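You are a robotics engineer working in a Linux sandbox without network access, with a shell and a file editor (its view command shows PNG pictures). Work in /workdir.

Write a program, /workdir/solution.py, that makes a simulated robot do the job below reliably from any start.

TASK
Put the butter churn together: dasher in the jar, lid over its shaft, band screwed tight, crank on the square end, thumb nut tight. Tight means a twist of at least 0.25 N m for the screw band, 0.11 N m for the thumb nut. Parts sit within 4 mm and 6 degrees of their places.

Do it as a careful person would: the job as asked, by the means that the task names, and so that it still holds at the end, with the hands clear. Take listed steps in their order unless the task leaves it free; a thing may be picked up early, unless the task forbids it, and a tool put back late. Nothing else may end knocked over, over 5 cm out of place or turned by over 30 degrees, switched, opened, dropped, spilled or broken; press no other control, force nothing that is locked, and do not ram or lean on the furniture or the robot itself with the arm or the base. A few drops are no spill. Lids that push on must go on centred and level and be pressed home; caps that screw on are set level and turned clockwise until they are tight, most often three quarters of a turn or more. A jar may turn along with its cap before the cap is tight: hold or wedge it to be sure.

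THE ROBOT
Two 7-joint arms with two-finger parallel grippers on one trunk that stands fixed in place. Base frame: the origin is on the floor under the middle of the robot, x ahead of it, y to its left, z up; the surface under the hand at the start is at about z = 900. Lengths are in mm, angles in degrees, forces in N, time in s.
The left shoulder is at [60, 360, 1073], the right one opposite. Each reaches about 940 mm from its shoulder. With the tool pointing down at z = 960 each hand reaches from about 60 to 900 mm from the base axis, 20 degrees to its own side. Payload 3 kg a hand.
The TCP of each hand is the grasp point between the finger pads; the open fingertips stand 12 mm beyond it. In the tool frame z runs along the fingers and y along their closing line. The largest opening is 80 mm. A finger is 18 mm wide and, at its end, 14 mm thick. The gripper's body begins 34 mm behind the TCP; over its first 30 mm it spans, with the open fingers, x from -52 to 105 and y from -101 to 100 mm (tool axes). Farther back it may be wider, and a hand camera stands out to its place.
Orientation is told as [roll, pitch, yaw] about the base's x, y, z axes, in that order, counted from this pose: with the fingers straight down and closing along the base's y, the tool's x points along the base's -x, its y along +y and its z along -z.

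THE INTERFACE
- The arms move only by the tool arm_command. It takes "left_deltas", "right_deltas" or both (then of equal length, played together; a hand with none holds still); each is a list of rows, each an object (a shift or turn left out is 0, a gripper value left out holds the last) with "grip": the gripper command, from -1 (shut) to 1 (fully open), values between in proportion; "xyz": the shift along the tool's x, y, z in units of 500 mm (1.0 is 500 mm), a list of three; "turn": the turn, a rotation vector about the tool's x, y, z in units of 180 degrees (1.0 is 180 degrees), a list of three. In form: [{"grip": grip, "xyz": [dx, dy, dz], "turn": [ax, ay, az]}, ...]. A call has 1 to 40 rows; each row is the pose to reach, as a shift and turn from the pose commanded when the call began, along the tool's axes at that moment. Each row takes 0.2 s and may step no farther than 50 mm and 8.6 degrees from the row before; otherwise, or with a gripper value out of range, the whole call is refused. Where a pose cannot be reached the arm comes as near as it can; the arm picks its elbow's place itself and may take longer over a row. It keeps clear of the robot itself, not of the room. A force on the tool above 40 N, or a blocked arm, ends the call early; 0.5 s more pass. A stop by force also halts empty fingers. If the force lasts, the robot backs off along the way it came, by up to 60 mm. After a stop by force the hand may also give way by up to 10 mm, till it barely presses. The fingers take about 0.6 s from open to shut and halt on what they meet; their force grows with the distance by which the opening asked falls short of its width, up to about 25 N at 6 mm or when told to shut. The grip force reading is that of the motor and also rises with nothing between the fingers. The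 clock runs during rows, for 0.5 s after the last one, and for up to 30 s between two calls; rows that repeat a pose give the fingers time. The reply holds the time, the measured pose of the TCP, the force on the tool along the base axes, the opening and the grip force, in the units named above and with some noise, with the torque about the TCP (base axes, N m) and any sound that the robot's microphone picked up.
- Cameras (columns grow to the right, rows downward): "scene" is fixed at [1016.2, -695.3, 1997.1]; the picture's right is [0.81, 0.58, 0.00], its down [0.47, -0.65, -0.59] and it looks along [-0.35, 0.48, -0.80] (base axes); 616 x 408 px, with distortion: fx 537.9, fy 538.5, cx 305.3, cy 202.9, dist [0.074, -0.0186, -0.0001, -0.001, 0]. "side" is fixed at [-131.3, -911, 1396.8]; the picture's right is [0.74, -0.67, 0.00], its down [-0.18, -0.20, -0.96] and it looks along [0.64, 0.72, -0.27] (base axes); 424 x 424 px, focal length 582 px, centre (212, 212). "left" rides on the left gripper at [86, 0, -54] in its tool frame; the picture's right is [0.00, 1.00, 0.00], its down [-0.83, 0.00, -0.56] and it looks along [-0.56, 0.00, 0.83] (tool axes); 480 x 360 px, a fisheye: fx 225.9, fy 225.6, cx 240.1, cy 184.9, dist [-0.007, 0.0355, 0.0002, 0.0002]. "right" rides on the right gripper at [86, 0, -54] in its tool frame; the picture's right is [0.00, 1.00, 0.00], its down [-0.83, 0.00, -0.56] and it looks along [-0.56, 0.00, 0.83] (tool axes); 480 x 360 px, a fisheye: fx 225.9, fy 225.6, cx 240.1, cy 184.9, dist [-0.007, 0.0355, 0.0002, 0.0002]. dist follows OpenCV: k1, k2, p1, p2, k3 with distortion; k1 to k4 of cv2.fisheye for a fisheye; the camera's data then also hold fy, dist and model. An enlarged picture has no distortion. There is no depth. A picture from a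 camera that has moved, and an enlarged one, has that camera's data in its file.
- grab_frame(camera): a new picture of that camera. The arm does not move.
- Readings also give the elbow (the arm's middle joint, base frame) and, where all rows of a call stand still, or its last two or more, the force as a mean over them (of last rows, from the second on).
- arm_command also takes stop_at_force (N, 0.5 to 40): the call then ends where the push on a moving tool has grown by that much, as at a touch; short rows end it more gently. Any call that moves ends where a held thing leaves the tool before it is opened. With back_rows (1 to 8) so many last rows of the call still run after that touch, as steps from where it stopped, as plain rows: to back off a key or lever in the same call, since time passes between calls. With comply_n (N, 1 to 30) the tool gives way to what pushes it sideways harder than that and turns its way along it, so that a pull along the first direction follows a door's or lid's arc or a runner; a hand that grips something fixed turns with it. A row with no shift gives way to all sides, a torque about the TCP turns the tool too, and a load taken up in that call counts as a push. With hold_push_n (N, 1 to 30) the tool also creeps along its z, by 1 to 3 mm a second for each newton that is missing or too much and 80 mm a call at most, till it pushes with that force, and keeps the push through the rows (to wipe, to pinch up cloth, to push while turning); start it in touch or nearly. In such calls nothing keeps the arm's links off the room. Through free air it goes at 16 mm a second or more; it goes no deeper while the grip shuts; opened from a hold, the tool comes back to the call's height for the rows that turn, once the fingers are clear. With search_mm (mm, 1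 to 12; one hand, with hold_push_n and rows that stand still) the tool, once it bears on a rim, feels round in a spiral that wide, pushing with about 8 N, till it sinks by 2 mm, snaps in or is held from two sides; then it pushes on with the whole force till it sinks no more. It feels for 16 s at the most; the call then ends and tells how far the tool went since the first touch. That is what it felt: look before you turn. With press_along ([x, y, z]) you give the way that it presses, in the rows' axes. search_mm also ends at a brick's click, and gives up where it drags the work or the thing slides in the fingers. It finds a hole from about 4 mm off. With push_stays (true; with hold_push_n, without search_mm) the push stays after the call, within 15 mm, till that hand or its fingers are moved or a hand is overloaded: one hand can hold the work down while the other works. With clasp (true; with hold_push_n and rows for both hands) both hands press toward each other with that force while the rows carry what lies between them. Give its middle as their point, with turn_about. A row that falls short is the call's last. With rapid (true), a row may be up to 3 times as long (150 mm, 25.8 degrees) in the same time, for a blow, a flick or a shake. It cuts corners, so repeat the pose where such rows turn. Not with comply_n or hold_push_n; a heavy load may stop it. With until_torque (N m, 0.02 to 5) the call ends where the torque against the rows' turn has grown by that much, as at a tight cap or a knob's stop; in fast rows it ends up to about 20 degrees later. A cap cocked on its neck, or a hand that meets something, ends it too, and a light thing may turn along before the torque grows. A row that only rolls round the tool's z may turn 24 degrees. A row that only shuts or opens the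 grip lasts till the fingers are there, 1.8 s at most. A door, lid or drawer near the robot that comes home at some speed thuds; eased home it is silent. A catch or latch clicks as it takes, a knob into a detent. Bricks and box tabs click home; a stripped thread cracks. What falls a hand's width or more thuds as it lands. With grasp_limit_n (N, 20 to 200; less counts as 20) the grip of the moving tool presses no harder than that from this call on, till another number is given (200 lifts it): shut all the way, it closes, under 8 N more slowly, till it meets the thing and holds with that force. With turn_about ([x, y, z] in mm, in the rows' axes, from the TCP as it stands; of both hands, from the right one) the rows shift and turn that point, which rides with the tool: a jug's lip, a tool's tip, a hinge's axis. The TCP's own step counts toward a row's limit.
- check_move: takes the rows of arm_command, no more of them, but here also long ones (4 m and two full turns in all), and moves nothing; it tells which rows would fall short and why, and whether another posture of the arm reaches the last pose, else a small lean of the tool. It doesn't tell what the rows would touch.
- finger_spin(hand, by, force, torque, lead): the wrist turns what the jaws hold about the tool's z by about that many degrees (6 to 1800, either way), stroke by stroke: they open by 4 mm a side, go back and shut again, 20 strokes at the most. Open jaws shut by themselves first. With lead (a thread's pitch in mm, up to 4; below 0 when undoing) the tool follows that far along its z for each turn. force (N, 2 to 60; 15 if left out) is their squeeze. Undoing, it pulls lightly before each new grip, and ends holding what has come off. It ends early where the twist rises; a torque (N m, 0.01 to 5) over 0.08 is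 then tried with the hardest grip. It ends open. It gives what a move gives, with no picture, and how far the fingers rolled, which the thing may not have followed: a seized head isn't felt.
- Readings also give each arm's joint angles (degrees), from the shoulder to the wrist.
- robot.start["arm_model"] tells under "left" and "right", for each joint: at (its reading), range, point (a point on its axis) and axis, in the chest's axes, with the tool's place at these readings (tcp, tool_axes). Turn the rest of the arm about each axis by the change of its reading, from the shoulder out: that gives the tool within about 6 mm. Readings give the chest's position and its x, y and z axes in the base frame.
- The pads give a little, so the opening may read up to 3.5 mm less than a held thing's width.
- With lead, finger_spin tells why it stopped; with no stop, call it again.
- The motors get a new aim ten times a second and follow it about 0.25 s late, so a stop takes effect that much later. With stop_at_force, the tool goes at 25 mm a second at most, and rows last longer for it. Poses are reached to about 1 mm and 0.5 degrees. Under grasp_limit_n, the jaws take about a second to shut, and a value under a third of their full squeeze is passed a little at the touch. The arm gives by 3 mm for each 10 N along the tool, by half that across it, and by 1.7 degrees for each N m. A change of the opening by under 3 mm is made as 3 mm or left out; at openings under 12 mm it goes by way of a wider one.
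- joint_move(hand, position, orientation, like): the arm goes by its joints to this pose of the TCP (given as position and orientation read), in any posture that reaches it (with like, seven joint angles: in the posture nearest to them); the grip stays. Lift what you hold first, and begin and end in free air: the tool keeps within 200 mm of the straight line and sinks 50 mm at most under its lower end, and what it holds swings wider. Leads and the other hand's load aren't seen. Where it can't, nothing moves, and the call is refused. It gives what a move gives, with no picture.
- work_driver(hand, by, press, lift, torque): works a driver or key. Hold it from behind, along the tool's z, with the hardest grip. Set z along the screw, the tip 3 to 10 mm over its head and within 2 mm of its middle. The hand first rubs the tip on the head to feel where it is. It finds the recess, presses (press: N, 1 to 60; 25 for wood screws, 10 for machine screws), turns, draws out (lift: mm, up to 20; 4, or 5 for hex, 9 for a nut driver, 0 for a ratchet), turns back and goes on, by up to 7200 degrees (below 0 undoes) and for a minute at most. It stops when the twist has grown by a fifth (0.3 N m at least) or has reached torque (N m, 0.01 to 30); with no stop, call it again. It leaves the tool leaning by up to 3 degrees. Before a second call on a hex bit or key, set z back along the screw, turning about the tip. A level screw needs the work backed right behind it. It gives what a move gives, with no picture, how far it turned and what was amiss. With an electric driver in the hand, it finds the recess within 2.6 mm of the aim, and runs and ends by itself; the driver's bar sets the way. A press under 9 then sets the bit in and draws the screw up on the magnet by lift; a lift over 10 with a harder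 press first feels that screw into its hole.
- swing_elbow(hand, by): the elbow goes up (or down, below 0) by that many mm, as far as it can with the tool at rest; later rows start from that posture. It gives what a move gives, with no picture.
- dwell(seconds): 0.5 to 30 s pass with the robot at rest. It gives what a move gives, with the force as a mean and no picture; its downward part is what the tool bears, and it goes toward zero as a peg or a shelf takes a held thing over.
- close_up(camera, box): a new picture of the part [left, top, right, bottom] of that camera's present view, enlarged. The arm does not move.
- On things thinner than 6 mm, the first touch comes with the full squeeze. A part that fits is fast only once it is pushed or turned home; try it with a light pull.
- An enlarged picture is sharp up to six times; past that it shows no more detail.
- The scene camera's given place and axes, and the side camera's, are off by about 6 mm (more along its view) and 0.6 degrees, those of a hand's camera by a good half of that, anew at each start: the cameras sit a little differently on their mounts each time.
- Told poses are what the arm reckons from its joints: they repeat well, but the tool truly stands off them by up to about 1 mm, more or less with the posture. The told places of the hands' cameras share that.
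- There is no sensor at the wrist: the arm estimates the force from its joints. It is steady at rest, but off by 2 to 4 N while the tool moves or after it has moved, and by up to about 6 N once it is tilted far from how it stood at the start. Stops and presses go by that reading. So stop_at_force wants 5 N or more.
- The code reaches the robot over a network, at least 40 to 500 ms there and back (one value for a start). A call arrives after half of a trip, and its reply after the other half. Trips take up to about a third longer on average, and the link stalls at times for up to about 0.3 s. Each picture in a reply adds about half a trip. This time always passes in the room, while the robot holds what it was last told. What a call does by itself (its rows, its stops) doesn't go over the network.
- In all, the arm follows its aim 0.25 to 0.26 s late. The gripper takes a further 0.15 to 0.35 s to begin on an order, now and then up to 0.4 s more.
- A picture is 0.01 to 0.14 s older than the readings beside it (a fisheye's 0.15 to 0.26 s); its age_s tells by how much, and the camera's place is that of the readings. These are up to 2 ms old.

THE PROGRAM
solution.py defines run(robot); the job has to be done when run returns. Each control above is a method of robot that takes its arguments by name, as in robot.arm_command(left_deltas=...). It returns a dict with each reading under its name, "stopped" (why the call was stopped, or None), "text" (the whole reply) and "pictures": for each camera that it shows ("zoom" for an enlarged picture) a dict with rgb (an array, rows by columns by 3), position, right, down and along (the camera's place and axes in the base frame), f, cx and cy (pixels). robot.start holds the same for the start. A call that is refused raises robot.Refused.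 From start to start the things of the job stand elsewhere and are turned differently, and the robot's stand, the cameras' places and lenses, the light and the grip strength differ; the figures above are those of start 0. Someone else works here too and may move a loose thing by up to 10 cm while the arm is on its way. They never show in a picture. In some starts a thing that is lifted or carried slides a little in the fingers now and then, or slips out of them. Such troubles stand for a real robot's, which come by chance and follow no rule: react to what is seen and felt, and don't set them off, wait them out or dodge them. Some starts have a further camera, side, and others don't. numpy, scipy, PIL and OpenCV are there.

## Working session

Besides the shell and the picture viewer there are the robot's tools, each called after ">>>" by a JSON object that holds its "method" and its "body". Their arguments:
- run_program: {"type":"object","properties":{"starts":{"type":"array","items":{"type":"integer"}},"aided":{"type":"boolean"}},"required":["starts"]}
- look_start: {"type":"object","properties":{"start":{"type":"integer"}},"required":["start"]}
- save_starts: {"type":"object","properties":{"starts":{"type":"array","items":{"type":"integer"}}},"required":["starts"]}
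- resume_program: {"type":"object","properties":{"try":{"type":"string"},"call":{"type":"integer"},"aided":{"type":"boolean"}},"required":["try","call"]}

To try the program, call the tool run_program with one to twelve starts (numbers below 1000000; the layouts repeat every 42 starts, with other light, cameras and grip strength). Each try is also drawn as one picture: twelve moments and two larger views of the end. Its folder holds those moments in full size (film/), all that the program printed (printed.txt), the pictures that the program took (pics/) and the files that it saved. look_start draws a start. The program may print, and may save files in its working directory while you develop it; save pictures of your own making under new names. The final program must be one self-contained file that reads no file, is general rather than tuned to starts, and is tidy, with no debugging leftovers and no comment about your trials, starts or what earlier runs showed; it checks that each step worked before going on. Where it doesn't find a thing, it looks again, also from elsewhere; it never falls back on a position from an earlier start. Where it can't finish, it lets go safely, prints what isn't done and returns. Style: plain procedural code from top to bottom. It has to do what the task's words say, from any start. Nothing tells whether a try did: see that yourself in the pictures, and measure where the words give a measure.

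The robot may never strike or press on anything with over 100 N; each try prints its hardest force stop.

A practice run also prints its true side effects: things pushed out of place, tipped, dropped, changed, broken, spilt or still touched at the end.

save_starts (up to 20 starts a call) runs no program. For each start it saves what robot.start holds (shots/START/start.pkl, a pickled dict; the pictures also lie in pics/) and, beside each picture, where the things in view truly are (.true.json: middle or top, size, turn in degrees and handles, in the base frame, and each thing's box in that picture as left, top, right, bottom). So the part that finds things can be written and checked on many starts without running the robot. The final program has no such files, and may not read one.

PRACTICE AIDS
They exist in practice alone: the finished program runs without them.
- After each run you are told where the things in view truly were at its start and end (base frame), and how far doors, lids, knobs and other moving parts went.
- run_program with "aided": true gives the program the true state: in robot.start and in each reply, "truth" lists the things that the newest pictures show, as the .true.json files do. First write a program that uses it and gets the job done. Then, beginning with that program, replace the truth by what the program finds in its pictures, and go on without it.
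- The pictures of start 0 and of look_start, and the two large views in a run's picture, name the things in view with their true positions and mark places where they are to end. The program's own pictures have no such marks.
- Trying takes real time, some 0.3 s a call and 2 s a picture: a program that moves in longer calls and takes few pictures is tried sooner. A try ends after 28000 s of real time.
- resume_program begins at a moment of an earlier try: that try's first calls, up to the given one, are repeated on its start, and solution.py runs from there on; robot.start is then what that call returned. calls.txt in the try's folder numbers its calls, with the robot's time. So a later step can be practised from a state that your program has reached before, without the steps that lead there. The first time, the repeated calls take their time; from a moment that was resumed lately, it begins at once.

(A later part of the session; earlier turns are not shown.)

```bash
cd /workdir/dev && ls -la && cat b.sh && cat head.py geo.py shapes.py
```

```text
total 308
drwxr-xr-x 2 agent agent  4096 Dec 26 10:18 .
drwxr-xr-x 9 agent agent  4096 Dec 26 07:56 ..
-rw-r--r-- 1 agent agent   278 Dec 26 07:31 C20.pkl
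-rw-r--r-- 1 agent agent  3385 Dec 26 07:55 arm.py
-rwxr-xr-x 1 agent agent   152 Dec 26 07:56 b.sh
-rw-r--r-- 1 agent agent  1762 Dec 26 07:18 base.py
-rw-r--r-- 1 agent agent  3416 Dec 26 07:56 dbg.py
-rw-r--r-- 1 agent agent  1909 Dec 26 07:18 e1.py
-rw-r--r-- 1 agent agent   952 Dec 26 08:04 e10.py
-rw-r--r-- 1 agent agent  2273 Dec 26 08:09 e11.py
-rw-r--r-- 1 agent agent  1450 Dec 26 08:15 e12.py
-rw-r--r-- 1 agent agent   954 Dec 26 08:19 e13.py
-rw-r--r-- 1 agent agent   934 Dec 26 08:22 e14.py
-rw-r--r-- 1 agent agent  1115 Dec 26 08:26 e15.py
-rw-r--r-- 1 agent agent  1315 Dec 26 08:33 e16.py
-rw-r--r-- 1 agent agent  1700 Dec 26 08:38 e17.py
-rw-r--r-- 1 agent agent   254 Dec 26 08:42 e18.py
-rw-r--r-- 1 agent agent   967 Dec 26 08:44 e19.py
-rw-r--r-- 1 agent agent  2605 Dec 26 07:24 e2.py
-rw-r--r-- 1 agent agent  1579 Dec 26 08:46 e20.py
-rw-r--r-- 1 agent agent   471 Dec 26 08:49 e21.py
-rw-r--r-- 1 agent agent   766 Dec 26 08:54 e22.py
-rw-r--r-- 1 agent agent  1349 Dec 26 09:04 e23.py
-rw-r--r-- 1 agent agent  1317 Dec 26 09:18 e24.py
-rw-r--r-- 1 agent agent  1587 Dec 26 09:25 e25.py
-rw-r--r-- 1 agent agent  1287 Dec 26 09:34 e26.py
-rw-r--r-- 1 agent agent  1457 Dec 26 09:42 e27.py
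-rw-r--r-- 1 agent agent   863 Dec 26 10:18 e28.py
-rw-r--r-- 1 agent agent  3171 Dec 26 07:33 e3.py
-rw-r--r-- 1 agent agent  1096 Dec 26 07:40 e4.py
-rw-r--r-- 1 agent agent  1885 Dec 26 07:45 e5.py
-rw-r--r-- 1 agent agent  1385 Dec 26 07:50 e6.py
-rw-r--r-- 1 agent agent  2503 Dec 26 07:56 e7.py
-rw-r--r-- 1 agent agent  1037 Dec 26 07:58 e8.py
-rw-r--r-- 1 agent agent  1239 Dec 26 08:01 e9.py
-rw-r--r-- 1 agent agent  2389 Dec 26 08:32 fing.pkl
-rw-r--r-- 1 agent agent  1175 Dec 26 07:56 geo.py
-rw-r--r-- 1 agent agent   173 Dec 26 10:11 head.py
-rw-r--r-- 1 agent agent  5180 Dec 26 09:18 motion.py
-rw-r--r-- 1 agent agent  5778 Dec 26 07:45 motion0.py
-rw-r--r-- 1 agent agent 10040 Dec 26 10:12 plan.py
-rw-r--r-- 1 agent agent  6561 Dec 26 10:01 scene.py
-rw-r--r-- 1 agent agent  7300 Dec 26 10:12 shapes.py
-rw-r--r-- 1 agent agent   923 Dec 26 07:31 t1.py
-rw-r--r-- 1 agent agent  1194 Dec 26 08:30 t10.py
-rw-r--r-- 1 agent agent  3667 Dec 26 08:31 t11.py
-rw-r--r-- 1 agent agent  3880 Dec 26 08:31 t12.py
-rw-r--r-- 1 agent agent   209 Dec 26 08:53 t13.py
-rw-r--r-- 1 agent agent  1456 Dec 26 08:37 t14.py
-rw-r--r-- 1 agent agent   271 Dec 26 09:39 t15.py
-rw-r--r-- 1 agent agent  1207 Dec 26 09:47 t16.py
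-rw-r--r-- 1 agent agent   816 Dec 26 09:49 t17.py
-rw-r--r-- 1 agent agent   827 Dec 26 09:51 t18.py
-rw-r--r-- 1 agent agent  1731 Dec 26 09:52 t19.py
-rw-r--r-- 1 agent agent  1351 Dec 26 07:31 t2.py
-rw-r--r-- 1 agent agent   864 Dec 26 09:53 t20.py
-rw-r--r-- 1 agent agent   911 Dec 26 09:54 t21.py
-rw-r--r-- 1 agent agent   898 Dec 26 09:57 t22.py
-rw-r--r-- 1 agent agent  2047 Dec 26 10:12 t23.py
-rw-r--r-- 1 agent agent  1018 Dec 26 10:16 t24.py
-rw-r--r-- 1 agent agent  2346 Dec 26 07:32 t3.py
-rw-r--r-- 1 agent agent   869 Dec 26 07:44 t4.py
-rw-r--r-- 1 agent agent   808 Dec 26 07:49 t5.py
-rw-r--r-- 1 agent agent  1325 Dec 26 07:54 t6.py
-rw-r--r-- 1 agent agent  1145 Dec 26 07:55 t7.py
-rw-r--r-- 1 agent agent   227 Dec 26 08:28 t8.py
-rw-r--r-- 1 agent agent   746 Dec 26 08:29 t9.py
-rw-r--r-- 1 agent agent  2348 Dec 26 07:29 t_cal.py
-rw-r--r-- 1 agent agent  7253 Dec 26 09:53 vision.py
-rw-r--r-- 1 agent agent  3079 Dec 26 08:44 xp.py
#!/bin/bash
cd /workdir/dev; cat head.py geo.py shapes.py vision.py arm.py motion.py xp.py $1.py > ../solution.py; python3 -m py_compile ../solution.py
import cv2
import numpy as np
from scipy import ndimage
from scipy.spatial import cKDTree
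from scipy.spatial.transform import Rotation

HANDS = ('left', 'right')
STATE = {}

# ---------------------------------------------------------------- poses

DOWN = np.diag([-1.0, 1.0, -1.0])


def pose(p=(0, 0, 0), R=None):
    T = np.eye(4)
    T[:3, 3] = p
    if R is not None:
        T[:3, :3] = R
    return T


def spin(axis, degrees):
    return Rotation.from_euler(axis, degrees, degrees=True).as_matrix()


def inv(T):
    return pose(-T[:3, :3].T @ T[:3, 3], T[:3, :3].T)


def apply(T, points):
    return np.asarray(points, float) @ T[:3, :3].T + T[:3, 3]


def nudged(T, d):
    """T shifted by d[:3] mm and turned about its own origin by d[3:] degrees (outer axes)."""
    return pose(T[:3, 3] + d[:3], Rotation.from_rotvec(d[3:6], degrees=True).as_matrix() @ T[:3, :3])


def gap(A, B):
    """The nudge that takes A to B."""
    return np.r_[B[:3, 3] - A[:3, 3], Rotation.from_matrix(B[:3, :3] @ A[:3, :3].T).as_rotvec(degrees=True)]


def raised(T, dz):
    return pose(T[:3, 3] + [0, 0, dz], T[:3, :3])


def tilt_of(T):
    return np.degrees(np.arccos(np.clip(T[2, 2], -1, 1)))


def yaw_of(T):
    return np.degrees(np.arctan2(T[1, 0], T[0, 0]))


def unit(v):
    return v / np.maximum(np.linalg.norm(v, axis=-1, keepdims=True), 1e-9)


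# ---------------------------------------------------------------- shapes of the parts
# A shape is a list of pieces in the part's own frame (z up its axis, origin at its foot):
#   ('round', x, y, radius, z0, z1, edges)       a solid cylinder; edges from top, bottom and sides
#   ('block', x, y, half_x, half_y, z0, z1, edges)  a solid box
#   ('ring', x, y, radius, z) and ('line', corners)  lines that hide nothing


def square(half, z):
    return ('line', [(half, half, z), (-half, half, z), (-half, -half, z), (half, -half, z), (half, half, z)])


def paddle(along_x):
    """Two opposite blades of the dasher."""
    rim = [(6, 0), (22.8, 0), (25.3, 2.5), (25.3, 65), (19.8, 70.7), (6, 70.7)]
    lines = [('line', [(s * a, b, z) if along_x else (b, s * a, z) for a, z in rim]) for s in (1, -1) for b in (2.45, -2.45)]
    return lines + [('block', 0, 0) + ((25.2, 2.4) if along_x else (2.4, 25.2)) + (0, 65, '')]


TIP = [('round', 0, 0, 2.5, 186.2, 196.5, 's'), ('ring', 0, 0, 1.5, 197.5), ('block', 0, 0, 3.07, 3.07, 172.5, 186.2, 'ts')]
SHAPES = {
    'jar': [('ring', 0, 0, 28.2, 150), ('ring', 0, 0, 30.3, 150), ('ring', 0, 0, 45.7, 115), ('round', 0, 0, 47, 10, 106, 's')],
    'dasher': TIP + [('round', 0, 0, 5.05, 70.7, 172.2, 'ts')] + paddle(True) + paddle(False),
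    'lid': [('round', 0, 0, 30.8, 4.4, 6.4, 't'), ('round', 0, 0, 10.92, 6.4, 31.2, 'bs'), ('ring', 0, 0, 10.1, 32), ('ring', 0, 0, 5.45, 32)],
    'band': [('round', 0, 0, 33.7, 2, 16.3, 'ts'), ('ring', 0, 0, 24.95, 16.3), ('round', 0, 0, 34.3, 0.2, 1.5, 'b')],
    'crank': [('round', 0, 0, 10.0, 0, 14.2, 'tbs'), square(3.42, 14.2), ('block', 28, 0, 20, 6.3, 0, 5.1, ''),
              ('line', [(11, 6.3, 5.1), (45, 6.3, 5.1)]), ('line', [(11, -6.3, 5.1), (45, -6.3, 5.1)]), ('round', 55.3, 0, 8.55, 12, 39, 's')],
    'nut': [('round', 0, 0, 10.35, 3.7, 13.4, 'tbs'), ('ring', 0, 0, 2.77, 14), ('round', 0, 0, 7.6, 0, 3.7, 'b')],
}


def outline(shape, eye, step):
    """Points along the edges of a shape as they are seen from eye, with their directions and their piece's number."""
    points, ways, pieces = [], [], []

    def add(p, t, k):
        points.append(p), ways.append(t), pieces.append(np.full(len(p), k))

    def line(a, b, k):
        a, b = np.array(a, float), np.array(b, float)
        n = max(2, int(np.linalg.norm(b - a) / step))
        add(a + (np.arange(n)[:, None] + 0.5) / n * (b - a), np.tile(unit(b - a), (n, 1)), k)

    def ring(x, y, r, z, k):
        a = np.linspace(0, 2 * np.pi, max(8, int(2 * np.pi * r / step)), endpoint=False)
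        add(np.c_[x + r * np.cos(a), y + r * np.sin(a), 0 * a + z], np.c_[-np.sin(a), np.cos(a), 0 * a], k)

    for k, (kind, *d) in enumerate(shape):
        if kind == 'ring':
            ring(*d, k)
        elif kind == 'line':
            for a, b in zip(d[0], d[0][1:]):
                line(a, b, k)
        elif kind == 'round':
            x, y, r, z0, z1, edges = d
            for z in [z1] * ('t' in edges) + [z0] * ('b' in edges):
                ring(x, y, r, z, k + (0.1 if z == z1 else 0.2))
            far = np.hypot(eye[0] - x, eye[1] - y)
            if 's' in edges and far > 1.2 * r:
                for s in (1, -1):
                    a = np.arctan2(eye[1] - y, eye[0] - x) + s * np.arccos(r / far)
                    ends = [(x + r * np.cos(a), y + r * np.sin(a), z) for z in (z0, z1)[::s]]
                    line(*ends, k + 0.3)
        else:
            x, y, hx, hy, z0, z1, edges = d
            corners = [(x + hx, y + hy), (x - hx, y + hy), (x - hx, y - hy), (x + hx, y - hy)]
            for a, b in zip(corners, corners[1:] + corners[:1]):
                for z in [z1] * ('t' in edges) + [z0] * ('b' in edges):
                    line(a + (z,), b + (z,), k + (0.1 if z == z1 else 0.2))
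                if 's' in edges:
                    line(a + (z0,), a + (z1,), k + 0.3)
    return np.vstack(points), np.vstack(ways), np.concatenate(pieces)


def hidden(points, eye, shape, grow=-0.15):
    """Which points lie behind a solid piece of the shape."""
    ray = eye - points
    ray = np.where(abs(ray) < 1e-9, 1e-9, ray)
    out = np.zeros(len(points), bool)
    for kind, *d in shape:
        if kind == 'round':
            x, y, r, z0, z1, _ = d
            t = np.sort(np.c_[z0 - grow - points[:, 2], z1 + grow - points[:, 2]] / ray[:, 2:], 1)
            lo, hi = np.maximum(t[:, 0], 0), np.minimum(t[:, 1], 1)
            p = points[:, :2] - (x, y)
            t = np.clip(-(p * ray[:, :2]).sum(1) / (ray[:, :2] ** 2).sum(1), lo, hi)
            out |= (lo < hi) & (np.linalg.norm(p + t[:, None] * ray[:, :2], axis=1) < r + grow)
        elif kind == 'block':
            x, y, hx, hy, z0, z1, _ = d
            a = (np.array([x - hx, y - hy, z0]) - grow - points) / ray
            b = (np.array([x + hx, y + hy, z1]) + grow - points) / ray
            out |= np.maximum(np.minimum(a, b).max(1), 0) < np.minimum(np.maximum(a, b).min(1), 1)
    return out


def gripper_shape(width):
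    """What of the gripper stands in its own camera's view, in the tool frame."""
    shape = [('block', 0, 0, 26, 101, -100, -35, '')]
    for s in (1, -1):
        shape += [('block', 0, s * (width / 2 + 7), 9, 7, -9, 12, ''), ('block', 0, s * (width / 2 + 13), 10, 10, -22, -4, ''),
                  ('block', 0, s * (width / 2 + 17), 11, 11, -36, -20, '')]
    return shape


def finger_edges(width):
    """The edges of the fingers and of the palm that the hand's camera sees, in the tool frame."""
    edges = [((9, 1, 9.1), (9, 12.5, 9.1)), ((9, 9.28, 7), (9, 9.28, -5)), ((9, 14.34, 6), (9, 14.34, -5)),
             ((9, 1.5, -6), (9, 7, -6)), ((-8.87, 1, -6), (-8.87, 7, -6)), ((8, 8.11, -6), (-7.9, 8.11, -6)),
             ((9, 16.75, -8), (9, 26.43, -23)), ((9, 9.08, -8), (9, 17.77, -22)), ((-8.87, 8.67, -8), (-8.87, 12.98, -16))]
    palm = ('line', [(16.2, -45, -35.18), (16.2, 45, -35.18)])
    return [palm] + [('line', [(x, s * (width / 2 + y), z) for x, y, z in edge]) for s in (1, -1) for edge in edges]


BODY = [('block', 0, 0, 20, 102, -80, -34, ''), ('block', 0, 0, 31, 102, -112, -80, ''), ('block', -41, 0, 11, 16, -80, -45, ''),
        ('block', 92, 0, 18, 18, -82, -48, ''), ('block', 52, 0, 24, 14, -100, -62, '')]
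WRIST = [('block', 0, 60, 25, 32, -152, -112, ''), ('round', 0, 0, 48, -260, -112, '')]


def surface(shape, step=12.0):
    """Points all over the solid pieces and the rings of a shape."""
    points = []
    for kind, *d in shape:
        if kind != 'line':
            x, y, half_x, half_y, z0, z1 = {'block': d[:6], 'round': d[:3] + d[2:5], 'ring': d[:3] + d[2:4] + d[3:4]}[kind]
            half = np.array([half_x, half_y, (z1 - z0) / 2])
            cube = np.stack(np.meshgrid(*(np.linspace(-1, 1, int(2 * h / step) + 2) for h in half)), -1).reshape(-1, 3)
            cube = cube[abs(cube).max(1) == 1]
            if kind != 'block':
                cube[:, :2] = unit(cube[:, :2]) * abs(cube[:, :2]).max(1, keepdims=True)
            points.append(cube * half + [x, y, (z0 + z1) / 2])
    return np.vstack(points)


def hand_points(opening=None):
    """Points on the hand in the tool frame; without an opening, the fingers are left out."""
    return np.vstack([surface(BODY + (gripper_shape(opening)[1:] if opening else []), 14), surface(WRIST, 28)])
```

```bash
cd /workdir/dev && cat vision.py arm.py motion.py
```

```text
# ---------------------------------------------------------------- fitting shapes to pictures


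def make_view(picture, mount=np.eye(4), blockers=()):
    """A picture with its camera's pose (corrected by mount) and the shapes that hide parts of it."""
    u, _, v = np.linalg.svd(np.array([picture['right'], picture['down'], picture['along']]).T)
    told = pose(picture['position'], u @ v)
    return {'told': told, 'T': told @ mount, 'f': np.array([picture['f'], picture.get('fy', picture['f'])]),
            'c': np.array([picture['cx'], picture['cy']]) - 0.5, 'model': picture.get('model'), 'dist': picture.get('dist'),
            'rgb': picture['rgb'], 'tone': np.log(picture['rgb'].astype(np.float32) + 40), 'blockers': list(blockers), 'slopes': {}}


def bent(angle, k):
    return angle * np.polyval(np.r_[k[::-1], 1], angle * angle)


def project(view, points):
    q = apply(inv(view['T']), points)
    if view['model'] == 'fisheye':
        r = np.hypot(q[..., :1], q[..., 1:2]) + 1e-9
        flat = q[..., :2] / r * bent(np.arctan2(r, q[..., 2:]), view['dist'])
    else:
        flat = q[..., :2] / np.maximum(q[..., 2:], 1.0)
    return flat * view['f'] + view['c']


def in_picture(view, uv, border=3):
    h, w = view['rgb'].shape[:2]
    inside = (uv[..., 0] > border) & (uv[..., 0] < w - border) & (uv[..., 1] > border) & (uv[..., 1] < h - border)
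    if view['model'] == 'fisheye':
        inside &= np.linalg.norm(uv - view['c'], axis=-1) < 0.5 * w
    return inside


def unblocked(view, points):
    clear = np.ones(len(points), bool)
    for shape, T in view['blockers']:
        clear &= ~hidden(apply(inv(T), points), apply(inv(T), view['T'][:3, 3]), shape, 0.8)
    return clear


def sample(image, uv):
    flat = uv.reshape(-1, 2).astype(np.float32)
    padded = np.zeros((-(-len(flat) // 1024) * 1024, 2), np.float32)
    padded[:len(flat)] = flat
    out = cv2.remap(image, padded.reshape(-1, 1024, 2), None, cv2.INTER_LINEAR, borderMode=cv2.BORDER_REPLICATE)
    return out.reshape((-1,) + image.shape[2:])[:len(flat)].reshape(uv.shape[:-1] + image.shape[2:])


def pixels_per_mm(view, point):
    return np.linalg.norm(project(view, point + view['T'][:3, 0]) - project(view, point))


def visible_edges(view, shape, T, step):
    """The edge points of a shape at T that the view shows: in the shape's frame, with their normals in the picture."""
    eye = apply(inv(T), view['T'][:3, 3])
    points, ways, pieces = outline(shape, eye, step)
    uv = project(view, apply(T, points))
    along = project(view, apply(T, points + 0.1 * ways)) - uv
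    keep = ~hidden(points, eye, shape) & unblocked(view, apply(T, points)) & in_picture(view, uv)
    return points[keep], unit(along[keep]) @ [[0, -1], [1, 0]], pieces[keep]


def edge_strength(view, uv, normals, blur):
    """How clearly an edge with these normals passes through the pixels uv, from 0 to 1."""
    blur = round(max(blur, 0.7), 1)
    if blur not in view['slopes']:
        soft = cv2.GaussianBlur(view['tone'], (0, 0), blur)
        gx, gy = (cv2.Sobel(soft, cv2.CV_32F, dx, 1 - dx, scale=blur / 8) for dx in (1, 0))
        view['slopes'][blur] = np.dstack([(gx * gx).sum(2), (gx * gy).sum(2), (gy * gy).sum(2)])
    xx, xy, yy = np.moveaxis(sample(view['slopes'][blur], uv), -1, 0)
    nx, ny = normals[..., 0], normals[..., 1]
    across = xx * nx * nx + 2 * xy * nx * ny + yy * ny * ny
    return np.maximum(across - 2 * (xx + yy - across), 0) / (xx + yy + 0.06 ** 2) * in_picture(view, uv)


def search(views, shape, poses, shifts, grain):
    """The best of the poses, each shifted by each of shifts, with its score."""
    best = (None, -1.0)
    for T in np.reshape(poses, (-1, 4, 4)):
        total, count = np.zeros(len(shifts)), 1e-9
        for view in views:
            points, normals, _ = visible_edges(view, shape, T, max(2.0 * grain, 1.5))
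            if len(points):
                uv = project(view, apply(T, points) + shifts[:, None])
                total += edge_strength(view, uv, normals, 0.6 * grain * pixels_per_mm(view, apply(T, points.mean(0)))).sum(1)
                count += len(points)
        if total.max() / count > best[1]:
            best = (nudged(T, np.r_[shifts[total.argmax()], 0, 0, 0]), total.max() / count)
    return best


def grid(reach, grain):
    """Shifts on a lattice that reaches so far along x, y and z."""
    axes = [np.arange(-int(r / grain), int(r / grain) + 1) * grain for r in reach]
    return np.stack(np.meshgrid(*axes), -1).reshape(-1, 3).astype(float)


def nearest_edges(view, uv, normals, window):
    """How far along its normal the picture's edge lies from each point (pixels), and how clear it is."""
    steps = np.arange(-2 * (int(window) + 4), 2 * (int(window) + 4) + 1) / 2
    beside = normals @ [[0, 1], [-1, 0]]
    strip = uv[:, None, None] + normals[:, None, None] * steps[:, None, None] + beside[:, None, None] * np.arange(-2, 3)[:, None]
    profile = sample(view['tone'], strip).mean(2)
    slope = np.linalg.norm(ndimage.gaussian_filter1d(profile, 2.0, axis=1, order=1, mode='nearest'), axis=2) * 2
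    peak = np.zeros(slope.shape, bool)
    peak[:, 1:-1] = (slope[:, 1:-1] >= slope[:, :-2]) & (slope[:, 1:-1] > slope[:, 2:]) & (abs(steps[1:-1]) <= window)
    k = np.clip((peak * np.sqrt(slope) * np.exp(-(steps / window) ** 2)).argmax(1), 1, len(steps) - 2)
    a, b, c = (slope[np.arange(len(k)), k + j] for j in (-1, 0, 1))
    found = peak[np.arange(len(k)), k]
    offset = steps[k] + 0.25 * np.clip((a - c) / np.minimum(a - 2 * b + c, -1e-9), -1, 1)
    return offset, found * b ** 2 / (b ** 2 + 0.04 ** 2)


def fit(views, shape, T, doubt, reach=2.0, prior=None, step=1.0):
    """Move a shape from T until its edges lie on the pictures' edges.

    doubt gives the standard deviations (mm, degrees) by which it may be off prior. Returns the pose and the share of
    its visible edges that the pictures bear out.
    """
    prior = T if prior is None else prior
    support = 0.0
    for window in np.geomspace(reach, 0.3, 8):
        rows, misses, weights, borne = [], [], [], []
        for view in views:
            points, normals, _ = visible_edges(view, shape, T, step)
            if len(points) < 5:
                continue
            scale = pixels_per_mm(view, apply(T, points.mean(0)))
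            uv = project(view, apply(T, points))
            span = max(window * scale, 2.5)
            offset, clear = nearest_edges(view, uv, normals, span)
            moved = [project(view, apply(nudged(T, 0.01 * e), points)) - uv for e in np.eye(6)]
            rows.append(np.stack([(m * normals).sum(1) for m in moved], 1) * 100 / span)
            misses.append(offset / span), weights.append(clear), borne.append(clear * (abs(offset) < 0.7 * span))
        if not rows:
            return T, 0.0
        J, miss, weight = np.vstack(rows), np.concatenate(misses), np.concatenate(weights)
        stiff = np.diag(1 / np.maximum(doubt, 1e-3) ** 2)
        d = np.zeros(6)
        for _ in range(4):
            w = weight / (1 + ((miss - J @ d) / 0.3) ** 2)
            d = np.linalg.solve(J.T @ (w[:, None] * J) + stiff, J.T @ (w * miss) + stiff @ gap(T, prior))
        T, support = nudged(T, d), np.concatenate(borne).mean()
    return T, support


# ---------------------------------------------------------------- the arms' geometry
# A stance is a tool pose written as x, y, z, yaw, lean, roll. With a positive lean the camera's side of the hand dips.


def pose_of(stances):
    stances = np.asarray(stances, float)
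    T = np.zeros(stances.shape[:-1] + (4, 4))
    turn = Rotation.from_euler('ZYX', stances[..., 3:].reshape(-1, 3) * [1, -1, 1], degrees=True).as_matrix()
    T[..., :3, :3], T[..., :3, 3], T[..., 3, 3] = (turn @ DOWN).reshape(T[..., :3, :3].shape), stances[..., :3], 1
    return T


def stance_of(hand, T):
    """The stance of a tool pose, with the yaw counted the way the wrist can turn."""
    angles = Rotation.from_matrix((T[..., :3, :3] @ DOWN).reshape(-1, 3, 3)).as_euler('ZYX', degrees=True) * [1, -1, 1]
    stances = np.concatenate([T[..., :3, 3], angles.reshape(T.shape[:-2] + (3,))], -1)
    middle = bearing(hand, stances) + (45 if hand == 'right' else -45)
    stances[..., 3] = (stances[..., 3] - middle + 180) % 360 - 180 + middle
    return stances


def shoulder(hand):
    return apply(STATE['chest'], STATE['arms'][hand]['point'][0])


def bearing(hand, points):
    way = np.asarray(points)[..., :2] - shoulder(hand)[:2]
    return np.degrees(np.arctan2(way[..., 1], way[..., 0]))


def links(hand, q):
    """For rows of joint angles: the tool's axes and place, and a point on each joint with its axis."""
    arm = STATE['arms'][hand]
    R, p = np.tile(STATE['chest'][:3, :3], (len(q), 1, 1)), STATE['chest'][:3, 3]
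    points, axes = [], []
    for axis, point, angle in zip(unit(np.array(arm['axis'])), np.array(arm['point']), np.radians(q - arm['at']).T):
        points.append(R @ point + p), axes.append(R @ axis)
        R = R @ Rotation.from_rotvec(angle[:, None] * axis).as_matrix()
        p = points[-1] - R @ point
    return R @ np.array(arm['tool_axes']).T, R @ arm['tcp'] + p, np.stack(points, 1), np.stack(axes, 1)


def follow(hand, q, routes):
    """Play routes of stances through from the joint angles q, as the arm would.

    Returns the joint angles at each stance and the ease up to there: the least distance in degrees from a joint's end,
    from the stretched arm and from a swinging shoulder. It is negative where the arm would fall short.
    """
    low, high = np.array(STATE['arms'][hand]['range']).T + np.array([[0, 0, 0, 22, 0, 0, 0], [0] * 7])
    q = np.tile(q, (len(routes), 1)) if np.ndim(q) == 1 else np.array(q, float)
    ease, angles, eases = np.full(len(q), 99.0), [], []
    for a, b in zip(routes.swapaxes(0, 1), routes.swapaxes(0, 1)[1:]):
        count = int((abs(b - a) / [30, 30, 30, 9, 6, 6]).max()) + 1
        for share in np.r_[np.arange(1, count + 1) / count, 1]:
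            T = pose_of(a + share * (b - a))
            R, p, points, axes = links(hand, q)
            miss = np.c_[(T[:, :3, 3] - p) / 1000, Rotation.from_matrix(T[:, :3, :3] @ R.swapaxes(1, 2)).as_rotvec()]
            J = np.concatenate([np.cross(axes, p[:, None] - points) / 1000, axes], 2)
            step = np.degrees(J @ np.linalg.solve(J.swapaxes(1, 2) @ J + 1e-5 * np.eye(6), miss[..., None]))[..., 0]
            q = q + np.clip(step, -40, 40)
            ease = np.minimum(ease, np.minimum(np.minimum(q - low, high - q).min(1), 2 * (30 - abs(step).max(1))))
        angles.append(q), eases.append(ease)
    return np.stack(angles, 1), np.stack(eases, 1)


# ---------------------------------------------------------------- moving and looking


def act(control, **arguments):
    reply = getattr(STATE['robot'], control)(**arguments)
    if 'left_position' in reply:
        STATE['read'] = reply
    return reply


def reading(hand, what):
    return np.array(STATE['read'][hand + '_' + what], float)


def tool(hand):
    return pose(reading(hand, 'position'), spin('xyz', reading(hand, 'orientation')) @ DOWN)


def commanded(hand):
    return STATE['aims'].setdefault(hand, (tool(hand), 0))[0]


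def send(paths, opening=None, **options):
    """One call that takes each hand through its tool poses. Keeps track of the commanded poses, from which rows count."""
    deltas = {}
    for hand, poses in paths.items():
        steps = [gap(np.eye(4), inv(commanded(hand)) @ T) for T in poses]
        grip = {} if opening is None else {'grip': float(np.clip(opening / 40 - 1, -1, 1))}
        deltas[hand + '_deltas'] = [dict(grip, xyz=(d[:3] / 500).tolist(), turn=(d[3:] / 180).tolist()) for d in steps]
    reply = act('arm_command', **deltas, **options)
    arrived = not reply['stopped'] and 'out of reach' not in reply['text']
    for hand, poses in paths.items():
        miss, count = gap(poses[-1], tool(hand)), STATE['aims'].pop(hand)[1]
        if arrived and 'hold_push_n' not in options and np.linalg.norm(miss[:3]) < 2.5 and np.linalg.norm(miss[3:]) < 1.3:
            STATE['aims'][hand] = (nudged(poses[-1], miss / (count + 1)), min(count + 1, 6))
    return arrived


def rows_through(hand, targets, step):
    """The stances of the rows that lead from the commanded pose through the targets."""
    corners = stance_of(hand, np.array([commanded(hand)] + list(np.reshape(targets, (-1, 4, 4)))))
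    rows = []
    for a, b in zip(corners, corners[1:]):
        turn = np.hypot(b[3] - a[3], np.linalg.norm(b[4:] - a[4:])) + 0.7 * abs(b[5] - a[5])
        count = int(max(np.linalg.norm(b[:3] - a[:3]) / step, turn / 8.0)) + 1
        rows += [a + (b - a) * k / count for k in range(1, count + 1)]
    return rows


def move_hands(targets, opening=None, step=45.0, rest=0, **options):
    """Take each hand through one or more tool poses in straight lines. Tells whether they got there."""
    rows = {hand: rows_through(hand, goals, step) for hand, goals in targets.items()}
    total = max(map(len, rows.values())) + rest
    rows = {hand: np.array(own + own[-1:] * (total - len(own))) for hand, own in rows.items()}
    done = 0
    while done < total:
        swing = np.max([abs(own[done:, 3:] - own[done, 3:]).sum(1) for own in rows.values()], 0)
        count = min(40, np.argmax(np.r_[swing, 999] > 165))
        if not send({hand: pose_of(own[done:done + count]) for hand, own in rows.items()}, opening, **options):
            return False
        done += count
    return True


def move(hand, targets, opening=None, step=45.0, rest=0, **options):
    return move_hands({hand: targets}, opening, step, rest, **options)


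def jaws(hand, opening, **options):
    """Drive the fingers to this opening and return the width they then have."""
    act('arm_command', **{hand + '_deltas': [{'grip': float(np.clip(opening / 40 - 1, -1, 1))}]}, **options)
    return float(reading(hand, 'grip_width'))


def turned(T, centre, degrees, rise=0.0):
    """T turned about the upright line through centre."""
    return pose(np.add(centre, [0, 0, rise]), spin('z', degrees)) @ pose(-np.asarray(centre)) @ T


def hand_view(hand, picture):
    return make_view(picture, STATE['mounts'][hand], [(gripper_shape(reading(hand, 'grip_width')), tool(hand))])


def zoom(hand, centre, radius):
    """An enlarged view of the surroundings of a point from this hand's camera."""
    lens = dict(STATE['lenses'][hand], T=tool(hand) @ STATE['cameras'][hand] @ STATE['mounts'][hand])
    uv, size = project(lens, centre), lens['rgb'].shape[1::-1]
    half = np.clip(radius * pixels_per_mm(lens, centre), 40, 170)
    uv = np.clip(uv, half, np.array(size) - half)
    return hand_view(hand, act('close_up', camera=hand, box=np.r_[uv - half, uv + half].round().astype(int).tolist())['pictures']['zoom'])


def calibrate(hand):
    """Find how the hand's camera sits on its mount, from where it sees the fingers."""
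    STATE['mounts'][hand] = np.eye(4)
    view = dict(zoom(hand, apply(tool(hand), [0, 0, -3]), 46), blockers=[])
    view['T'] = inv(tool(hand)) @ view['told']
    shape = finger_edges(reading(hand, 'grip_width'))
    T = search([view], shape, np.eye(4), grid([9, 9, 9], 1), 1)[0]
    T, support = fit([view], shape, T, np.array([4, 4, 4, 0.3, 0.3, 0.3]), prior=np.eye(4), step=0.6)
    STATE['mounts'][hand] = inv(view['T']) @ inv(T) @ view['T']
    return support


def begin(robot):
    STATE.clear()
    STATE.update(robot=robot, read=robot.start, aims={}, arms=robot.start['arm_model'],
                 chest=pose(robot.start['chest position'], np.array(robot.start['chest axes']).T),
                 mounts={hand: np.eye(4) for hand in HANDS}, lenses={hand: make_view(robot.start['pictures'][hand]) for hand in HANDS})
    STATE['cameras'] = {hand: inv(tool(hand)) @ STATE['lenses'][hand]['told'] for hand in HANDS}
```

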